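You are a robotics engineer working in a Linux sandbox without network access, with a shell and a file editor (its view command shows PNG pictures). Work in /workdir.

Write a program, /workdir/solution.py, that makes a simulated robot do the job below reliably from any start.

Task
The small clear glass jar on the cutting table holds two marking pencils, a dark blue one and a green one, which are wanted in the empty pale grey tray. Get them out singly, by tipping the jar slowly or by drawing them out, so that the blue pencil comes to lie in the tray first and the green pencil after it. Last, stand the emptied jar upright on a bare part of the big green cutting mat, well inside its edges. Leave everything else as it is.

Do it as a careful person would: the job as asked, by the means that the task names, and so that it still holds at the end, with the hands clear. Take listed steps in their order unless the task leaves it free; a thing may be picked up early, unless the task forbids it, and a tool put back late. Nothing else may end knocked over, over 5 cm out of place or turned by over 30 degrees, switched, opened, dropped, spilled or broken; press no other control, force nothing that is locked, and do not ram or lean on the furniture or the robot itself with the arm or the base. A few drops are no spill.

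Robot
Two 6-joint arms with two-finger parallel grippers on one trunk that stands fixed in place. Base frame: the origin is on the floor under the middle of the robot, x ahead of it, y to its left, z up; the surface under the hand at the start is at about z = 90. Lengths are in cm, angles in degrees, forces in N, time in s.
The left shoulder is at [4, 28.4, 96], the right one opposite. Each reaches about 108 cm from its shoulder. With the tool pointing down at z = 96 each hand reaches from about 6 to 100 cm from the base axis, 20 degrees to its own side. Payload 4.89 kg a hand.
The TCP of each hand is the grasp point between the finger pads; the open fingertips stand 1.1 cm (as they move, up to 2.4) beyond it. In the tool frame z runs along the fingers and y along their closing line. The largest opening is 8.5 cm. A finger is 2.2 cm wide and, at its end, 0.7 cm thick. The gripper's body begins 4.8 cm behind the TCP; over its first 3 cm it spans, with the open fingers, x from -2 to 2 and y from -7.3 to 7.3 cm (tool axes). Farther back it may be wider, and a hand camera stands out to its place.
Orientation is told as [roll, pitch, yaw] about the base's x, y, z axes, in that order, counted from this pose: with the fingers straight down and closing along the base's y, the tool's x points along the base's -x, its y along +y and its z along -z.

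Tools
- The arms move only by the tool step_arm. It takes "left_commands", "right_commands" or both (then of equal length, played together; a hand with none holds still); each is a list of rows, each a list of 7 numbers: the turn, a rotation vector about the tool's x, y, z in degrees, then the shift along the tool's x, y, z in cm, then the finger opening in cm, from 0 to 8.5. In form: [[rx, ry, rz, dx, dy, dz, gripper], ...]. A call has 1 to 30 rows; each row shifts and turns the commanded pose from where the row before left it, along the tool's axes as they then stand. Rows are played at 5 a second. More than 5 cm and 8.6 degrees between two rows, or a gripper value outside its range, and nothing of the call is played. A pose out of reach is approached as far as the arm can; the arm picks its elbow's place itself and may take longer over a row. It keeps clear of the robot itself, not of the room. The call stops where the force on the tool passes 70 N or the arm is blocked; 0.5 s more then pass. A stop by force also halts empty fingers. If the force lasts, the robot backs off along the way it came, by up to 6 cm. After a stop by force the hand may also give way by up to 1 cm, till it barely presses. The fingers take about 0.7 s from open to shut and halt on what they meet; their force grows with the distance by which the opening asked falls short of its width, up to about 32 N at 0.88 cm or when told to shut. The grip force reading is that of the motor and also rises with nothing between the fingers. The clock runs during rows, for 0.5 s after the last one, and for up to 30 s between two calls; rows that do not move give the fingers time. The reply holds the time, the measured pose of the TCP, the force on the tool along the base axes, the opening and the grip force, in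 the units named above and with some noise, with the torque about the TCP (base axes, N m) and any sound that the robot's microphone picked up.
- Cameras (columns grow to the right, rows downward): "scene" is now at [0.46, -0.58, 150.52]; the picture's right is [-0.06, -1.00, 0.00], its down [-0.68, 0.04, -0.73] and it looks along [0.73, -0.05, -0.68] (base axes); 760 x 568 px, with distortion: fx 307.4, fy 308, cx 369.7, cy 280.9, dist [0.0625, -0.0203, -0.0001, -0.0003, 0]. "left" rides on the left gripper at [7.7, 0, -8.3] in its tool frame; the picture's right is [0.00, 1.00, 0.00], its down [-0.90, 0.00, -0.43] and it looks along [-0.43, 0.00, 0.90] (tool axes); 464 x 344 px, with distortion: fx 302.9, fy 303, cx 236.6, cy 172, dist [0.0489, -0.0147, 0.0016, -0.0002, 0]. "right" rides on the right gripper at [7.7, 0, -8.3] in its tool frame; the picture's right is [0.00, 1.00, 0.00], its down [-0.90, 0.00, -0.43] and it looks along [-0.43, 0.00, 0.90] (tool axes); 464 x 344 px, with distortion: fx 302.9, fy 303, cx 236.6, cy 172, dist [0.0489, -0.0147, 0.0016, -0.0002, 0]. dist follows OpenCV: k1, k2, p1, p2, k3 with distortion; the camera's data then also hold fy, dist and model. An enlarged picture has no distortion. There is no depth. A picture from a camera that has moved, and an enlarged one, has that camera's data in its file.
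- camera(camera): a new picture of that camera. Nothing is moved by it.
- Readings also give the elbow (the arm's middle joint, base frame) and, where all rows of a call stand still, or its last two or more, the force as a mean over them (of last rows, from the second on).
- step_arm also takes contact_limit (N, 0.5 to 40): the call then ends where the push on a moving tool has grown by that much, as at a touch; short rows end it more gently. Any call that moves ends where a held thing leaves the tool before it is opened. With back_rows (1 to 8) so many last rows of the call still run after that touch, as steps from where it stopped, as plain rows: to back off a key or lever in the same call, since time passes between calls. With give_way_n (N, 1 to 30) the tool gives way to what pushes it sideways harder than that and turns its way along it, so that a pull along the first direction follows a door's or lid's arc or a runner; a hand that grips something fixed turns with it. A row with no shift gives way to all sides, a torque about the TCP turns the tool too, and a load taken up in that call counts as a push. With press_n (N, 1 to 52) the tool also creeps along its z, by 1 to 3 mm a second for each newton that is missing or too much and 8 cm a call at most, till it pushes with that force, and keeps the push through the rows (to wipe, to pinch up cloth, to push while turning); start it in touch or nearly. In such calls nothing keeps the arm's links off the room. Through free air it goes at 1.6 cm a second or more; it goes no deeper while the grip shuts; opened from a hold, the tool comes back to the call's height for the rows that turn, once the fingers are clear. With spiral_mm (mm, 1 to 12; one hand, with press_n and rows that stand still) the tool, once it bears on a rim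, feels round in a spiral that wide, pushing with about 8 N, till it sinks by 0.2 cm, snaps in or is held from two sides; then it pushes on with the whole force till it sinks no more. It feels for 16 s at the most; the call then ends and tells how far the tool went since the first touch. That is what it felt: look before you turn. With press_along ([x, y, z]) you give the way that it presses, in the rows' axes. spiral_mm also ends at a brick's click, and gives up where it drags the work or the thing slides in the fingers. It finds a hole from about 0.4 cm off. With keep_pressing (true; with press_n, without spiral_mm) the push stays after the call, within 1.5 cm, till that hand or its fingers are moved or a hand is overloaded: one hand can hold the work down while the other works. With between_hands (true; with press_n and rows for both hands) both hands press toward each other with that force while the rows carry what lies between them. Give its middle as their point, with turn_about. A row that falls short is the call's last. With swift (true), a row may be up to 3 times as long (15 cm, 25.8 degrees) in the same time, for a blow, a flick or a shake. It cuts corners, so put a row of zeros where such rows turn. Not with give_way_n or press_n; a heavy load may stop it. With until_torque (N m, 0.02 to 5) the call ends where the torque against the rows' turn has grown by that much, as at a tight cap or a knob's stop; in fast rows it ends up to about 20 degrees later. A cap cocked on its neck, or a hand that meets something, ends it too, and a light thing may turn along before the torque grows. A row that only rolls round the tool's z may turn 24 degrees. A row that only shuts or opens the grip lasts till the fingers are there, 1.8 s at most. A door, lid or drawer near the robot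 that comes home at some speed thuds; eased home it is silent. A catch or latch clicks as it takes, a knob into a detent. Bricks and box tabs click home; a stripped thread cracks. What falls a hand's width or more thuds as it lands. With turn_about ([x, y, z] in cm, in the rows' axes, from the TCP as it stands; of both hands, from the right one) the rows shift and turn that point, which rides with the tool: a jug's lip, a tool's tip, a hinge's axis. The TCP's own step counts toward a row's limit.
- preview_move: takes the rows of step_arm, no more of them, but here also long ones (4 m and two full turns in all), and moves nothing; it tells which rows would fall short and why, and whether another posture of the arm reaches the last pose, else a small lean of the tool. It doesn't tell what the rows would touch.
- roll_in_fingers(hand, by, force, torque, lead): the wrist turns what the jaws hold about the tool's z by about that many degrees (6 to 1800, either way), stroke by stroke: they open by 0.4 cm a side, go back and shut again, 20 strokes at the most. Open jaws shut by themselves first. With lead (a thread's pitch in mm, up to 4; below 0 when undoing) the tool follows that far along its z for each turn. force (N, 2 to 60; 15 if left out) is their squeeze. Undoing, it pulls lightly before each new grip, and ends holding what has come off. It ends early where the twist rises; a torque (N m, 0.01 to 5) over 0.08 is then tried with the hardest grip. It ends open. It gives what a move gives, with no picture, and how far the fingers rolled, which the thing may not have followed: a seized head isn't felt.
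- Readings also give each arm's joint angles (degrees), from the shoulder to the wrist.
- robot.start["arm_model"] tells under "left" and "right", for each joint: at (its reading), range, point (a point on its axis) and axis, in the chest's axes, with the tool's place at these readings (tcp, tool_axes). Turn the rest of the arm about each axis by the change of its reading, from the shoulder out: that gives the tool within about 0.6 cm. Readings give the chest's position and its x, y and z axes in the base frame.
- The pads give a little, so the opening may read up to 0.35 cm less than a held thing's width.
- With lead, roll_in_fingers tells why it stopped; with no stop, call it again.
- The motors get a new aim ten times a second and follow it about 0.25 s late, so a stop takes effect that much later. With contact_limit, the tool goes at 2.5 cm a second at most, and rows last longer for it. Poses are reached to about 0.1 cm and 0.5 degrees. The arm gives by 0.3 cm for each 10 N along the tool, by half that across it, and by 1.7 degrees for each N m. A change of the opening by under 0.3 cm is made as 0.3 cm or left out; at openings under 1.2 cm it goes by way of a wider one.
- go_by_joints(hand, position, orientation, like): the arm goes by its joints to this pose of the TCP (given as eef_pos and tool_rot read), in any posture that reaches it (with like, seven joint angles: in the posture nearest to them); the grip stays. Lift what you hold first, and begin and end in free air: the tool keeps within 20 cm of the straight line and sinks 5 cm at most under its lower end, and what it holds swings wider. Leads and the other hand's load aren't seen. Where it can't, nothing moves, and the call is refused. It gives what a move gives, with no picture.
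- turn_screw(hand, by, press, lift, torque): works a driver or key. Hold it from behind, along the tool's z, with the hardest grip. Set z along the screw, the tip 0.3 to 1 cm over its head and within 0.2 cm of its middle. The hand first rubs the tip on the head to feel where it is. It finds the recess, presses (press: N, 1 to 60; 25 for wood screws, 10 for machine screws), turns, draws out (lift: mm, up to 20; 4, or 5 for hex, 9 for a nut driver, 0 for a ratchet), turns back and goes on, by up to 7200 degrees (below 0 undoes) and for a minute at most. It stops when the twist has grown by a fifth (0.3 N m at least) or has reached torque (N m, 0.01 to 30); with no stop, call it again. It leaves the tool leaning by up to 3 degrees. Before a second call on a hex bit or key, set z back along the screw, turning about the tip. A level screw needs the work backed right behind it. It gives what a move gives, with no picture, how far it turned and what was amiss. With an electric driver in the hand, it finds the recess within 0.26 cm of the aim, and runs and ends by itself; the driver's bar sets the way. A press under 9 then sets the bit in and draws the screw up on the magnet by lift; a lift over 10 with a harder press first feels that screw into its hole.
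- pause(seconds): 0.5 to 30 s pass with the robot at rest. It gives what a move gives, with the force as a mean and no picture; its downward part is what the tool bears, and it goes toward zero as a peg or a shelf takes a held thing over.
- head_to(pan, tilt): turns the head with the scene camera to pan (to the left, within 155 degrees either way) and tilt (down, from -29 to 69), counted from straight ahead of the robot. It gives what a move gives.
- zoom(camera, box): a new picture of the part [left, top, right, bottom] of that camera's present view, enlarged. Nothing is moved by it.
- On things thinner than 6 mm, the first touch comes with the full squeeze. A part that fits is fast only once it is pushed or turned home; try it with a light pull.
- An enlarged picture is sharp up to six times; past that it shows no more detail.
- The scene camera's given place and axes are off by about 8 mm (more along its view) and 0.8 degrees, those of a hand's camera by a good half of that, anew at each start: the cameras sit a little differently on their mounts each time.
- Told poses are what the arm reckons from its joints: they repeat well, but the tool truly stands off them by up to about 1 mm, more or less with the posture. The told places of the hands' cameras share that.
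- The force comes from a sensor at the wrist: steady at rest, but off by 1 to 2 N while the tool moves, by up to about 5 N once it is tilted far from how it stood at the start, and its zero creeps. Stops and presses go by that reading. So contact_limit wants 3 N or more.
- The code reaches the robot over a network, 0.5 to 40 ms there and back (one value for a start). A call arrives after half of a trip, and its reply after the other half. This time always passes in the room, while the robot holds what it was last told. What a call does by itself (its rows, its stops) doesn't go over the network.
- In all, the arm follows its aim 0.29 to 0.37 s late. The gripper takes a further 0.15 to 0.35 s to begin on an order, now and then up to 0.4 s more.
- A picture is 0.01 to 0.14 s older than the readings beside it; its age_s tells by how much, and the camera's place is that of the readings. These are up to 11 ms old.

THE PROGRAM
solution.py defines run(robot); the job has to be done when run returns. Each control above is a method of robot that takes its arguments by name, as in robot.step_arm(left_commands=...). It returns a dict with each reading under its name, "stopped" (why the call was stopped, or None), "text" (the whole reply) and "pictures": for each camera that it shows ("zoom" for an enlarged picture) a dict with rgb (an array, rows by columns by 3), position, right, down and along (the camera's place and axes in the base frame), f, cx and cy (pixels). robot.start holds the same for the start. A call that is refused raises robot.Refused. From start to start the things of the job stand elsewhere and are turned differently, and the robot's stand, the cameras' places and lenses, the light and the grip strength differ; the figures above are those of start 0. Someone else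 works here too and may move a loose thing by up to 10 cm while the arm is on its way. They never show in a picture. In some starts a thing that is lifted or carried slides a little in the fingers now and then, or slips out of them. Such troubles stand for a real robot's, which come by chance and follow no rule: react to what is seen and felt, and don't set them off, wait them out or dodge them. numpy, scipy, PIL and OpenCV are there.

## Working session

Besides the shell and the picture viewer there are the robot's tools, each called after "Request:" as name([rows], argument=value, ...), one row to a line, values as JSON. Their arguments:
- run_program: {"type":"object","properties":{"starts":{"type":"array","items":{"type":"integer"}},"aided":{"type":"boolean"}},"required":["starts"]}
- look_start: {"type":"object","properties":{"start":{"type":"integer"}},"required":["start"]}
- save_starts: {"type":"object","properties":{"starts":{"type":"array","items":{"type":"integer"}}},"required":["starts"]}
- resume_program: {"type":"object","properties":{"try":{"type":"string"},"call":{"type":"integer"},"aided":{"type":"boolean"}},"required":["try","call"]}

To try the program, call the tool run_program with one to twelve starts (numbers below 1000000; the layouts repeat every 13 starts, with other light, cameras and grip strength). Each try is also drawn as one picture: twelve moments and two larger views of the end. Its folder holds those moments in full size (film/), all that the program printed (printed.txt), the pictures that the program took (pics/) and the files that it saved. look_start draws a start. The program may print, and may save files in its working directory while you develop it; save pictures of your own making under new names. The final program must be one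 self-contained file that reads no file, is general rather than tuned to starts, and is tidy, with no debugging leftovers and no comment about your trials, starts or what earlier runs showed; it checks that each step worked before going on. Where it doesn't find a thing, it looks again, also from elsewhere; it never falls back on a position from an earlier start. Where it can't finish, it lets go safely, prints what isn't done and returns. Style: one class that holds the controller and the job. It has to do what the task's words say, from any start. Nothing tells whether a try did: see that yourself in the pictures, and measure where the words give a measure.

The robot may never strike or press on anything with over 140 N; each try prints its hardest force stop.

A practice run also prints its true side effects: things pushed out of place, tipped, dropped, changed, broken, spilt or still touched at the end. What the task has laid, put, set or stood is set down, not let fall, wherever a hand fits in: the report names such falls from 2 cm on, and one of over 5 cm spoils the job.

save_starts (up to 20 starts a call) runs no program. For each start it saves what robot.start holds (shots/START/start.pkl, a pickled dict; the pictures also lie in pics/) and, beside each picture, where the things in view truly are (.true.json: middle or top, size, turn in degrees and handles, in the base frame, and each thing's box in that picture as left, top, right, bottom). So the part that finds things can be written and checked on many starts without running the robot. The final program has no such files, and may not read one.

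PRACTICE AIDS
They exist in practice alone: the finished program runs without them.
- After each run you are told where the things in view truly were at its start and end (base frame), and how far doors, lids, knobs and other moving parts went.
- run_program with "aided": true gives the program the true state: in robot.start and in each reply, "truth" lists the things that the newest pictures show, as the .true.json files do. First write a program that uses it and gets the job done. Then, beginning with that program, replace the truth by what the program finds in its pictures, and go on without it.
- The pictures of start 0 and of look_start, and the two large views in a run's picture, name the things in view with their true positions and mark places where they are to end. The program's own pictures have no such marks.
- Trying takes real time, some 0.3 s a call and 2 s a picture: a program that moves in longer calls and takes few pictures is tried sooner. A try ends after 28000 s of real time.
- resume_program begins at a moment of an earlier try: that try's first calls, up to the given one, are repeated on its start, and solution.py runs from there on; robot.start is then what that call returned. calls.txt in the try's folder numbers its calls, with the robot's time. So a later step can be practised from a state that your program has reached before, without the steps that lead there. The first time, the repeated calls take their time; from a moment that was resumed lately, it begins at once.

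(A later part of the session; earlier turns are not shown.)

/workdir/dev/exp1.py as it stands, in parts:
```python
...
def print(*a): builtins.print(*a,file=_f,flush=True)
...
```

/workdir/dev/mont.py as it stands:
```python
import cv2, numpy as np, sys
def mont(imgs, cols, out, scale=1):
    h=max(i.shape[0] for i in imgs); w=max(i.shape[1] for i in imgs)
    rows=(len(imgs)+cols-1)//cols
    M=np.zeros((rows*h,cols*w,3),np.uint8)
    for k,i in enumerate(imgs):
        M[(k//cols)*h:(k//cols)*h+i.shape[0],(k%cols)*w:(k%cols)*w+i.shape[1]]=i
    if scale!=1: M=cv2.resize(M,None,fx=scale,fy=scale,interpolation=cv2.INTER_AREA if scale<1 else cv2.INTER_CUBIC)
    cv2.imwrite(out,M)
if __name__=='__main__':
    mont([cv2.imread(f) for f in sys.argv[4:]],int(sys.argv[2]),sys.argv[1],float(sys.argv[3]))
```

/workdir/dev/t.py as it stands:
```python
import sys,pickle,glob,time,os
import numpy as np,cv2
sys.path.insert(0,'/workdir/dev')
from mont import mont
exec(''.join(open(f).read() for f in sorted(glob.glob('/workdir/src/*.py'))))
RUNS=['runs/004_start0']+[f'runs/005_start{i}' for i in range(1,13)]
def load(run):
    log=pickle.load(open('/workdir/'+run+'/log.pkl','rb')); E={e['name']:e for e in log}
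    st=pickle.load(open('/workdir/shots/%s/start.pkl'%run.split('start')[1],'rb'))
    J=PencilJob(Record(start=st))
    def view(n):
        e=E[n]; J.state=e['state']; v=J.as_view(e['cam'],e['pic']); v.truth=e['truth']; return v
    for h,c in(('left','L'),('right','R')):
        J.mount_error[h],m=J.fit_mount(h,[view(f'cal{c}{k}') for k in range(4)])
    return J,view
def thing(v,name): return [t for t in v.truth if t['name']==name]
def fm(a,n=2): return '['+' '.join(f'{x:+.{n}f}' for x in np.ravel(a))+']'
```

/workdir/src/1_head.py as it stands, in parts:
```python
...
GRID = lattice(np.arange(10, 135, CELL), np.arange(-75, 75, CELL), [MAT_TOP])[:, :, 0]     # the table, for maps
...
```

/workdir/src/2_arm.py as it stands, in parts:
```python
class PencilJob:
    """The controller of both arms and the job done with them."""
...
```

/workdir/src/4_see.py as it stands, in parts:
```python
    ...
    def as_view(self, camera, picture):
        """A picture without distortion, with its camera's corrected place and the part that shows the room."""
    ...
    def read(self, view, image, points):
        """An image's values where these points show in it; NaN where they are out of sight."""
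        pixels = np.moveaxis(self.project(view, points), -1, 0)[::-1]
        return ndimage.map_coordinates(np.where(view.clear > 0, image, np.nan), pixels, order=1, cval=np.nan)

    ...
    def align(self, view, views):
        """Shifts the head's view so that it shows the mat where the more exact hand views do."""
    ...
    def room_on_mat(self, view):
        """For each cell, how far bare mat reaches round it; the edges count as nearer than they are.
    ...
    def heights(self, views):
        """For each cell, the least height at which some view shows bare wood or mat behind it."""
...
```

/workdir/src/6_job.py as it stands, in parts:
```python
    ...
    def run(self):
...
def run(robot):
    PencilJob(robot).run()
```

```bash
cd /workdir; cut -c1-210 runs/007_start3/dbg.txt
```

```text
      TRUTH marking pencil [44.0, -6.1, 97.5] -38.0 0
      TRUTH tea tray [50.6, 27.7, 93.0] -132.0 0
      TRUTH marking pencil [40.8, -5.1, 97.5] 112.0 0
      TRUTH pencil jar [42.4, -5.6, 94.5] -138.0 0
      TRUTH craft mat [89.9, -3.1, 90.3] -150.0 None
 move (left, ([36.00 55.00 125.00], R(-0,-0))) = True t=3.5 w=8.53 at [36.03 54.98 124.98] 
 move (right, ([36.00 -55.00 125.00], R(-0,-0))) = True t=7.4 w=8.53 at [36.05 -55.03 124.99] 
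pic 0 scene
 fit_tray ((view), [50.00 0.00 90.00], 32) = {centre=[49.33 26.69 90.35] yaw=48.75 fill=1.00 match=0.54} 
> find_jar (left)
  pic 1 scene
   fit_jar ((view), [50.00 0.00 90.00], 26) = {base=[41.62 -5.81 90.00] axis=[0.00 0.00 1.00] match=0.39} 
  > look_around (left, [41.62 -5.81 90.00])
     jaws (left, 8.50) = None t=10.0 w=8.53 at [36.03 54.97 124.98] 
     move (left, ([32.86 -10.87 114.05], R(30,10))) = True t=16.7 w=8.53 at [32.84 -10.84 113.94] 
    pic 2 left
     move (left, ([39.00 -15.59 114.05], R(75,10))) = True t=19.8 w=8.53 at [38.98 -15.56 114.01] 
    pic 3 left
     move (left, ([46.69 -14.58 114.05], R(120,10))) = True t=22.9 w=8.53 at [46.75 -14.60 114.14] 
    pic 4 left
     fit_mount (left, (view, view, view)) = ([0.12 0.13 -0.60], 0.78) 
  < look_around  = (view, view, view) 
   fit_jar ((view, view, view), [41.62 -5.81 90.00], 12) = {base=[42.50 -5.56 90.00] axis=[0.00 0.00 1.00] match=0.28} 
< find_jar  = (view, view, view) 
> find_pencil (left, blue, [42.50 -5.56 90.00])
  > look_around (left, [42.50 -5.56 90.00])
     jaws (left, 8.50) = None t=22.9 w=8.53 at [46.75 -14.60 114.14] 
     move (left, ([47.56 -14.33 114.05], R(120,10))) = True t=24.9 w=8.53 at [47.53 -14.32 114.05] 
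    pic 5 left
          TRUTH craft mat [89.9, -3.1, 90.1] -150.0 0
     move (left, ([52.28 -8.18 114.05], R(165,10))) = True t=40.1 w=8.53 at [52.29 -8.07 114.04] 
    pic 6 left
     move (left, ([51.27 -0.50 114.05], R(-150,10))) = True t=43.2 w=8.53 at [51.29 -0.55 114.05] 
    pic 7 left
  < look_around  = (view, view, view) 
   fit_pencil ((view, view, view), blue, [42.50 -5.56 90.00], 16) = {colour=blue middle=[44.01 -6.00 96.66] axis=[0.01 -0.01 1.00] steep=True match=0.91} 
   fit_pencil ((view, view, view), green, [42.50 -5.56 90.00], 16) = {colour=green middle=[40.79 -4.94 96.66] axis=[-0.01 -0.01 1.00] steep=True match=0.72} 
   fit_jar ((view, view, view), [44.01 -6.00 96.66], 4) = {base=[42.51 -5.57 90.00] axis=[0.00 0.00 1.00] match=0.33} 
   fit_jar ((view, view, view), [40.79 -4.94 96.66], 4) = {base=[42.48 -5.56 90.00] axis=[0.00 0.00 1.00] match=0.31} 
< find_pencil  = {colour=blue middle=[44.01 -6.00 96.66] axis=[0.01 -0.01 1.00] steep=True match=0.91} 
 lies_in_tray ({colour=blue middle=[44.01 -6.00 96.66] axis=[0.01 -0.01 1.00] steep=True match=0.91}) = False 
> take_pencil (left, {colour=blue middle=[44.01 -6.00 96.66] axis=[0.01 -0.01 1.00] steep=True match=0.91})
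   move (left, ([52.36 -8.70 112.00], R(-161,57))) = True t=47.4 w=8.53 at [52.36 -8.71 112.02] 
   jaws (left, 2.50) = None t=49.3 w=2.52 at [52.36 -8.71 111.99] 
   move (left, ([52.36 -8.70 110.16], R(-161,57))) = True t=50.5 w=2.52 at [52.39 -8.72 110.16] 
  pic 8 left
   pencil_offset (left, {colour=blue middle=[44.01 -6.00 96.66] axis=[0.01 -0.01 1.00] steep=True match=0.91}) = 0.00 
   move (left, ([50.82 -3.94 106.24], R(-161,57))) = True t=52.4 w=2.52 at [50.83 -3.93 106.31] 
  pic 9 left
   pencil_offset (left, {colour=blue middle=[44.01 -6.00 96.66] axis=[0.01 -0.01 1.00] steep=True match=0.91}) = 0.06 
   move (left, ([50.83 -4.00 106.23], R(-161,57))) = True t=53.5 w=2.52 at [50.83 -4.00 106.25] 
  > lower (left, ([45.21 -5.77 102.46], R(-161,57)))
     move (left, ([46.81 -5.26 103.54], R(-161,57))) = True t=56.7 w=2.52 at [46.80 -5.23 103.54] 
     move (left, ([45.21 -5.77 102.46], R(-161,57))) = True t=59.7 w=2.52 at [45.20 -5.75 102.44] 
  < lower  = 0.03 
  pic 10 left
   pencil_offset (left, {colour=blue middle=[44.03 -6.06 96.66] axis=[0.01 -0.01 1.00] steep=True match=0.91}) = 0.02 
        TRUTH marking pencil [44.0, -6.0, 97.5] -38.0 1
   jaws (left, 0.00) = None t=61.2 w=1.12 at [45.20 -5.75 102.44] 
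        TRUTH marking pencil [44.1, -6.1, 113.1] -38.0 1
   move (left, ([45.34 -5.91 114.46], R(-161,57)), ([45.32 -5.86 118.00], R(-161,57))) = True t=64.7 w=1.12 at [45.26 -5.84 118.03] 
< take_pencil  = True 
> lay_pencil (left, {colour=blue middle=[44.03 -6.06 96.66] axis=[0.01 -0.01 1.00] steep=True match=0.91})
        TRUTH marking pencil [42.3, 15.0, 116.1] 78.0 81
        TRUTH marking pencil [44.8, 21.7, 116.3] 142.0 85
   move (left, ([48.17 25.36 118.00], R(49,-28))) = True t=76.3 w=1.12 at [47.96 25.40 117.89] 
  pic 11 left
   fit_tray ((view), [49.33 26.69 90.35], 12) = {centre=[50.60 27.58 90.35] yaw=48.00 fill=0.85 match=0.39} 
        TRUTH marking pencil [46.2, 22.7, 105.4] 141.0 85
   move (left, ([49.42 26.27 107.00], R(48,-28))) = True t=78.6 w=1.12 at [49.42 26.27 106.99] 
  pic 12 left
   fit_tray ((view), [50.60 27.58 90.35], 12) = {centre=[50.56 27.74 90.35] yaw=48.38 fill=0.93 match=0.41} 
        TRUTH marking pencil [48.0, 23.0, 100.4] 141.0 85
   move (left, ([51.15 26.63 102.00], R(48,-28))) = True t=80.6 w=1.12 at [51.18 26.62 102.01] 
  > lower (left, ([51.15 26.63 93.30], R(48,-28)))
          TRUTH marking pencil [47.9, 23.1, 93.7] 141.0 85
     move (left, ([51.16 26.63 95.30], R(48,-28))) = True t=84.5 w=1.12 at [51.13 26.67 95.32] 
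          TRUTH marking pencil [47.9, 23.1, 91.7] 141.0 86
     move (left, ([51.15 26.63 93.30], R(48,-28))) = True t=87.5 w=1.12 at [51.11 26.67 93.31] 
  < lower  = 0.06 
        TRUTH marking pencil [48.0, 23.1, 90.9] 138.0 90
        TRUTH tea tray [50.6, 27.7, 93.0] -132.0 0
        TRUTH marking pencil [40.8, -5.1, 97.5] 112.0 0
        TRUTH pencil jar [42.4, -5.6, 94.5] -138.0 0
        TRUTH craft mat [89.9, -3.1, 90.3] -150.0 None
   jaws (left, 2.20) = None t=89.4 w=2.16 at [51.11 26.67 93.31] 
   move (left, ([51.11 26.67 112.00], R(48,-28))) = True t=92.6 w=2.16 at [51.22 26.60 112.00] 
< lay_pencil  = None 
> let_go (left)
   jaws (left, 2.20) = None t=92.6 w=2.16 at [51.22 26.60 112.00] 
< let_go  = None 
> find_pencil (left, blue, [51.22 26.60 112.00])
  > look_around (left, [51.22 26.60 112.00])
     jaws (left, 8.50) = None t=94.5 w=8.53 at [51.21 26.60 112.01] 
     move (left, ([44.06 19.44 114.05], R(45,10))) = True t=97.2 w=8.53 at [44.08 19.38 113.99] 
    pic 13 left
     move (left, ([51.22 16.48 114.05], R(90,10))) = True t=100.3 w=8.53 at [51.23 16.53 114.07] 
    pic 14 left
     move (left, ([58.38 19.44 114.05], R(135,10))) = True t=103.4 w=8.53 at [58.35 19.46 114.08] 
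    pic 15 left
  < look_around  = (view, view, view) 
   fit_pencil ((view, view, view), blue, [51.22 26.60 112.00], 16) = {colour=blue middle=[47.37 22.55 90.80] axis=[-0.67 -0.74 0.01] steep=False match=1.00} 
   fit_pencil ((view, view, view), green, [51.22 26.60 112.00], 16) = None 
   fit_tray ((view, view, view), [50.56 27.74 90.35], 12) = {centre=[50.67 27.70 90.35] yaw=48.38 fill=0.92 match=0.65} 
< find_pencil  = {colour=blue middle=[47.37 22.55 90.80] axis=[-0.67 -0.74 0.01] steep=False match=1.00} 
 lies_in_tray ({colour=blue middle=[47.37 22.55 90.80] axis=[-0.67 -0.74 0.01] steep=False match=1.00}) = True 
> find_pencil (left, green, [42.48 -5.56 90.00])
  > look_around (left, [42.48 -5.56 90.00])
     jaws (left, 8.50) = None t=103.4 w=8.53 at [58.35 19.46 114.08] 
     move (left, ([47.54 -14.33 114.05], R(120,10))) = True t=107.7 w=8.53 at [47.54 -14.39 113.96] 
    pic 16 left
          TRUTH craft mat [89.9, -3.1, 90.1] -150.0 0
     move (left, ([52.26 -8.19 114.05], R(165,10))) = True t=123.0 w=8.53 at [52.31 -8.23 114.11] 
    pic 17 left
     move (left, ([51.25 -0.50 114.05], R(-150,10))) = True t=126.1 w=8.53 at [51.29 -0.42 114.00] 
    pic 18 left
  < look_around  = (view, view, view) 
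   fit_pencil ((view, view, view), blue, [42.48 -5.56 90.00], 16) = None 
   fit_pencil ((view, view, view), green, [42.48 -5.56 90.00], 16) = {colour=green middle=[40.87 -5.00 96.66] axis=[0.03 -0.01 1.00] steep=True match=0.98} 
   fit_jar ((view, view, view), [40.87 -5.00 96.66], 4) = {base=[42.43 -5.50 90.00] axis=[0.00 0.00 1.00] match=0.37} 
< find_pencil  = {colour=green middle=[40.87 -5.00 96.66] axis=[0.03 -0.01 1.00] steep=True match=0.98} 
 lies_in_tray ({colour=green middle=[40.87 -5.00 96.66] axis=[0.03 -0.01 1.00] steep=True match=0.98}) = False 
> take_pencil (left, {colour=green middle=[40.87 -5.00 96.66] axis=[0.03 -0.01 1.00] steep=True match=0.98})
   move (left, ([34.78 -10.94 112.00], R(75,57))) = True t=140.2 w=8.53 at [34.80 -10.95 112.08] 
   jaws (left, 2.50) = None t=142.2 w=2.52 at [34.81 -10.96 112.07] 
   move (left, ([34.78 -10.94 110.41], R(75,57))) = True t=143.5 w=2.52 at [34.82 -10.96 110.42] 
  pic 19 left
   pencil_offset (left, {colour=green middle=[40.87 -5.00 96.66] axis=[0.03 -0.01 1.00] steep=True match=0.98}) = 0.14 
   move (left, ([39.67 -11.98 106.26], R(75,57))) = True t=145.3 w=2.52 at [39.65 -12.02 106.21] 
  pic 20 left
   pencil_offset (left, {colour=green middle=[40.87 -5.00 96.66] axis=[0.03 -0.01 1.00] steep=True match=0.98}) = 0.06 
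   move (left, ([39.61 -11.97 106.26], R(75,57))) = True t=146.4 w=2.52 at [39.55 -11.99 106.34] 
  > lower (left, ([40.73 -6.19 102.47], R(75,57)))
     move (left, ([40.39 -7.83 103.57], R(75,57))) = True t=149.6 w=2.52 at [40.37 -7.79 103.49] 
     move (left, ([40.73 -6.19 102.47], R(75,57))) = True t=152.7 w=2.52 at [40.77 -6.20 102.53] 
  < lower  = 0.07 
  pic 21 left
   pencil_offset (left, {colour=green middle=[40.81 -4.99 96.67] axis=[0.03 -0.01 1.00] steep=True match=0.98}) = 0.04 
        TRUTH marking pencil [40.9, -5.1, 97.5] 112.0 2
   jaws (left, 0.00) = None t=154.4 w=1.12 at [40.77 -6.20 102.41] 
        TRUTH marking pencil [41.2, -5.3, 113.2] 112.0 2
   move (left, ([41.05 -6.30 114.47], R(75,57)), ([41.11 -6.31 118.00], R(75,57))) = True t=157.8 w=1.12 at [41.05 -6.36 118.08] 
< take_pencil  = True 
> lay_pencil (left, {colour=green middle=[40.81 -4.99 96.67] axis=[0.03 -0.01 1.00] steep=True match=0.98})
        TRUTH marking pencil [46.3, 22.8, 116.4] 132.0 85
   move (left, ([49.50 26.38 118.00], R(48,-28))) = True t=163.4 w=1.12 at [49.40 26.38 118.01] 
  pic 22 left
   fit_tray ((view), [50.67 27.70 90.35], 12) = {centre=[50.62 27.69 90.35] yaw=48.38 fill=0.86 match=0.41} 
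        TRUTH marking pencil [46.3, 22.7, 105.4] 132.0 85
   move (left, ([49.45 26.37 107.00], R(48,-28))) = True t=165.6 w=1.12 at [49.45 26.35 107.01] 
  pic 23 left
   fit_tray ((view), [50.62 27.69 90.35], 12) = {centre=[50.57 27.74 90.35] yaw=48.38 fill=0.94 match=0.41} 
        TRUTH marking pencil [49.1, 27.5, 100.3] 131.0 85
   move (left, ([52.31 31.04 102.00], R(48,-28))) = True t=167.8 w=1.12 at [52.28 31.06 101.89] 
  > lower (left, ([52.31 31.04 93.30], R(48,-28)))
          TRUTH marking pencil [49.1, 27.5, 93.8] 131.0 85
     move (left, ([52.30 31.05 95.30], R(48,-28))) = True t=171.7 w=1.12 at [52.29 31.05 95.38] 
          TRUTH marking pencil [49.1, 27.5, 91.8] 131.0 85
     move (left, ([52.31 31.04 93.30], R(48,-28))) = True t=175.0 w=1.12 at [52.32 31.06 93.29] 
  < lower  = 0.02 
        TRUTH marking pencil [49.2, 27.5, 90.9] 138.0 90
   jaws (left, 2.20) = None t=176.4 w=2.16 at [52.32 31.06 93.30] 
        TRUTH marking pencil [48.0, 23.1, 90.9] 138.0 90
        TRUTH tea tray [50.6, 27.7, 93.0] -132.0 0
   move (left, ([52.32 31.06 112.00], R(49,-28))) = True t=179.7 w=2.16 at [52.32 31.08 112.00] 
< lay_pencil  = None 
> let_go (left)
   jaws (left, 2.20) = None t=179.7 w=2.16 at [52.32 31.08 112.00] 
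< let_go  = None 
> find_pencil (left, green, [52.32 31.08 112.00])
  > look_around (left, [52.32 31.08 112.00])
     jaws (left, 8.50) = None t=181.7 w=8.48 at [52.32 31.08 112.00] 
     move (left, ([45.16 23.92 114.05], R(45,10))) = True t=184.4 w=8.48 at [45.05 23.93 114.00] 
    pic 24 left
     move (left, ([42.20 31.08 114.05], R(-0,10))) = True t=187.5 w=8.48 at [42.30 31.10 114.14] 
    pic 25 left
     move (left, ([45.16 38.24 114.05], R(-45,10))) = True t=190.6 w=8.48 at [45.21 38.21 114.01] 
    pic 26 left
  < look_around  = (view, view, view) 
   fit_pencil ((view, view, view), blue, [52.32 31.08 112.00], 16) = {colour=blue middle=[47.20 22.39 90.60] axis=[-0.68 -0.73 0.04] steep=False match=0.85} 
   fit_pencil ((view, view, view), green, [52.32 31.08 112.00], 16) = {colour=green middle=[48.39 26.79 91.00] axis=[0.66 0.75 0.01] steep=False match=1.00} 
   fit_tray ((view, view, view), [50.57 27.74 90.35], 12) = {centre=[50.47 27.79 90.35] yaw=48.38 fill=0.96 match=0.58} 
   fit_tray ((view, view, view), [50.47 27.79 90.35], 12) = {centre=[50.42 27.79 90.35] yaw=48.38 fill=0.96 match=0.58} 
< find_pencil  = {colour=green middle=[48.39 26.79 91.00] axis=[0.66 0.75 0.01] steep=False match=1.00} 
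 lies_in_tray ({colour=green middle=[48.39 26.79 91.00] axis=[0.66 0.75 0.01] steep=False match=1.00}) = True 
 move (left, ([36.00 55.00 125.00], R(-0,-0))) = True t=194.8 w=8.48 at [35.94 55.09 124.90] 
> find_jar (right)
  > look_around (right, [42.43 -5.50 90.00])
     jaws (right, 8.50) = None t=194.8 w=8.53 at [36.06 -55.02 124.99] 
     move (right, ([33.67 -10.57 114.05], R(30,10))) = True t=199.1 w=8.53 at [33.57 -10.55 114.04] 
    pic 27 right
     move (right, ([39.81 -15.28 114.05], R(75,10))) = True t=202.2 w=8.53 at [39.82 -15.28 114.04] 
    pic 28 right
     move (right, ([47.50 -14.27 114.05], R(120,10))) = True t=205.3 w=8.53 at [47.57 -14.32 114.11] 
    pic 29 right
     fit_mount (right, (view, view, view)) = ([0.42 0.43 -0.06], 0.79) 
  < look_around  = (view, view, view) 
   fit_jar ((view, view, view), [42.43 -5.50 90.00], 12) = {base=[42.50 -5.69 90.00] axis=[0.00 0.00 1.00] match=0.41} 
< find_jar  = (view, view, view) 
 move (right, ([36.00 -55.00 125.00], R(-0,-0))) = True t=212.3 w=8.53 at [35.96 -54.97 124.92] 
> find_mat ()
  pic 30 scene
  pic 31 scene
< find_mat  = view 
> look_around (right, [65.80 -5.02 90.15], 40)
   jaws (right, 8.50) = None t=214.6 w=8.53 at [35.97 -54.96 124.92] 
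   move (right, ([51.61 -5.02 119.75], R(-0,10))) = True t=219.3 w=8.53 at [51.79 -5.14 119.58] 
  pic 32 right
   move (right, ([55.77 5.01 119.75], R(-45,10))) = True t=222.4 w=8.53 at [55.70 5.04 119.68] 
  pic 33 right
   move (right, ([55.77 -15.05 119.75], R(45,10))) = True t=227.6 w=8.53 at [55.81 -15.15 119.72] 
  pic 34 right
< look_around  = (view, view, view) 
> take_jar (right, [77.50 -10.50 90.30])
   move (right, ([42.50 -5.69 112.00], R(-0,-0))) = True t=231.1 w=8.53 at [42.48 -5.60 111.98] 
   move (right, ([42.50 -5.69 103.00], R(-0,-0))) = True t=233.1 w=8.53 at [42.51 -5.69 103.01] 
  pic 35 right
   fit_jar ((view), [42.50 -5.69 90.00], 3) = {base=[42.68 -5.57 90.00] axis=[0.00 0.00 1.00] match=0.41} 
   move (right, ([42.68 -5.57 101.50], R(-0,-0))) = True t=234.4 w=8.53 at [42.70 -5.55 101.49] 
  > lower (right, ([42.68 -5.57 96.00], R(-0,-0)))
     move (right, ([42.69 -5.56 98.00], R(-0,-0))) = True t=236.9 w=8.53 at [42.70 -5.56 98.07] 
     move (right, ([42.68 -5.57 96.00], R(-0,-0))) = True t=240.2 w=8.53 at [42.68 -5.58 96.05] 
  < lower  = 0.05 
        TRUTH pencil jar [42.4, -5.5, 94.5] -138.0 0
   jaws (right, 0.00) = None t=242.4 w=6.64 at [42.68 -5.57 96.02] 
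< take_jar  = True 
> stand_jar (right, [77.50 -10.50 90.30], arr)
   plan_carry ([77.50 -10.50 90.30], arr) = ([59.53 -11.99 90.15], 6.50) 
        TRUTH pencil jar [77.2, -10.6, 101.3] -138.0 0
        TRUTH craft mat [89.9, -3.1, 90.3] -150.0 None
        TRUTH craft mat [89.9, -3.1, 90.1] -150.0 0
   move (right, ([42.68 -5.57 102.82], R(0,-0)), ([59.53 -11.99 102.82], R(0,-0)), ([77.50 -10.50 102.82], R(0,-0))) = True t=249.1 w=6.64 at [77.49 -10.65 102.83] 
  > lower (right, ([77.50 -10.50 95.52], R(0,-0)))
          TRUTH pencil jar [77.2, -10.5, 96.0] -138.0 0
     move (right, ([77.50 -10.54 97.52], R(0,-0))) = True t=252.4 w=6.64 at [77.54 -10.57 97.52] 
          TRUTH pencil jar [77.2, -10.4, 94.8] -138.0 0
     move (right, ([77.50 -10.50 95.52], R(0,-0))) = False t=254.7 w=6.64 at [77.49 -10.45 96.29] stopped in row 9 (right hand): the force on the tool changed by as much as was asked; the commanded pose now lie
  < lower  = 0.77 
   jaws (right, 8.50) = None t=256.4 w=8.53 at [77.49 -10.45 96.29] 
   move (right, ([77.49 -10.45 112.00], R(0,-0))) = True t=259.4 w=8.53 at [77.47 -10.43 111.99] 
< stand_jar  = None 
> let_go (right)
   jaws (right, 8.50) = None t=259.4 w=8.53 at [77.47 -10.43 111.99] 
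< let_go  = None 
> find_jar (right)
  > look_around (right, [77.47 -10.43 90.00])
     jaws (right, 8.50) = None t=259.4 w=8.53 at [77.47 -10.43 111.99] 
     move (right, ([67.35 -10.43 114.05], R(-0,10))) = True t=261.1 w=8.53 at [67.37 -10.49 114.09] 
    pic 36 right
     move (right, ([70.31 -3.27 114.05], R(-45,10))) = True t=264.2 w=8.53 at [70.28 -3.18 114.05] 
    pic 37 right
     move (right, ([70.31 -17.59 114.05], R(45,10))) = True t=269.3 w=8.53 at [70.28 -17.67 114.09] 
    pic 38 right
  < look_around  = (view, view, view) 
   fit_jar ((view, view, view), [77.47 -10.43 90.00], 12) = {base=[77.41 -10.24 90.00] axis=[0.00 0.00 1.00] match=0.37} 
< find_jar  = (view, view, view) 
 move (right, ([36.00 -55.00 125.00], R(-0,-0))) = True t=274.7 w=8.53 at [35.93 -55.00 124.74] 
> find_mat ()
  pic 39 scene
  pic 40 scene
< find_mat  = view 
> look_around (right, [83.25 -7.30 90.15], 40)
   jaws (right, 8.50) = None t=277.2 w=8.53 at [35.93 -54.99 124.75] 
   move (right, ([69.06 -7.30 119.75], R(-0,10))) = True t=282.3 w=8.53 at [69.10 -7.42 119.76] 
  pic 41 right
   move (right, ([73.22 -17.34 119.75], R(45,10))) = True t=285.4 w=8.53 at [73.26 -17.25 119.74] 
  pic 42 right
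< look_around  = (view, view) 
 move (right, ([36.00 -55.00 125.00], R(-0,-0))) = True t=290.2 w=8.53 at [35.96 -55.07 125.08] 
```

View /workdir/runs/007_start3/film.png

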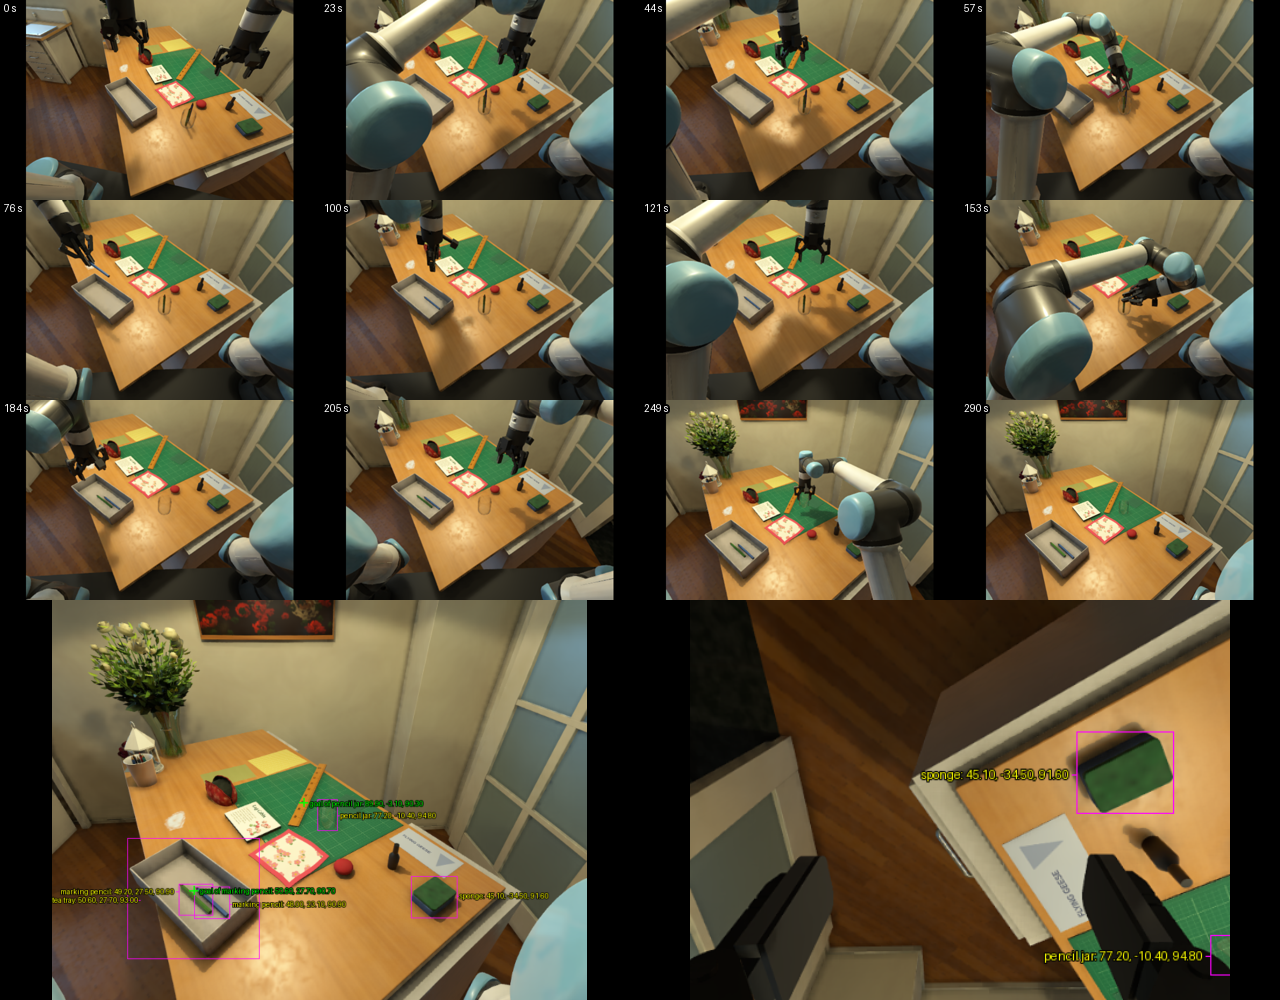

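```bash
cd /workdir/dev; export OMP_NUM_THREADS=1 OPENBLAS_NUM_THREADS=1; cat >> t.py <<'E'
def load2(run):
    d=pickle.load(open('/workdir/runs/'+run+'/log.pkl','rb'))
    st=pickle.load(open('/workdir/shots/%d/start.pkl'%(int(run.split('start')[1])%13),'rb'))
    J=PencilJob(Record(start=st)); J.mount_error=d['mount']
    def view(n):
        e=d['log'][n]; J.state=e['state']; v=J.as_view(e['cam'],e['pic']); v.truth=e['truth']; return v
    return J,view
def ortho(J,v): return np.dstack([np.nan_to_num(J.read(v,v.rgb[...,c].astype(float),GRID)) for c in (2,1,0)]).astype(np.uint8)
def up(a): return np.ascontiguousarray(a[::-1,::-1][50:220,80:260])
def jet(a,top): return cv2.applyColorMap(np.clip(a*255/top,0,255).astype(np.uint8),cv2.COLORMAP_JET)
E
cat > t7.py <<'E'
from t import *
J,view=load2('007_start3')
J.jar=Record(base=np.array([42.5,-5.7,90]))
vs=[view(i) for i in (27,28,29,32,33,34)]; o=view(31); p=o.place.copy(); J.align(o,vs); print(o.place-p)
ims=[up(ortho(J,v)) for v in vs]+[up(ortho(J,o)),up(jet(J.heights(vs),10)),up(jet(J.heights(vs+[o]),10)),up(jet(J.room_on_mat(o),10))]
J.jar=Record(base=np.array([77.4,-10.3,90]))
vs=[view(i) for i in (36,37,38,41,42)]; o=view(40); p=o.place.copy(); J.align(o,vs); print(o.place-p)
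ims+=[up(ortho(J,o)),up(jet(J.room_on_mat(o),10))]
mont(ims,4,'a.png',2)
E
timeout 550 python3 t7.py
```

```text
[1.  0.5 0. ]
[1.25 0.5  0.  ]
```

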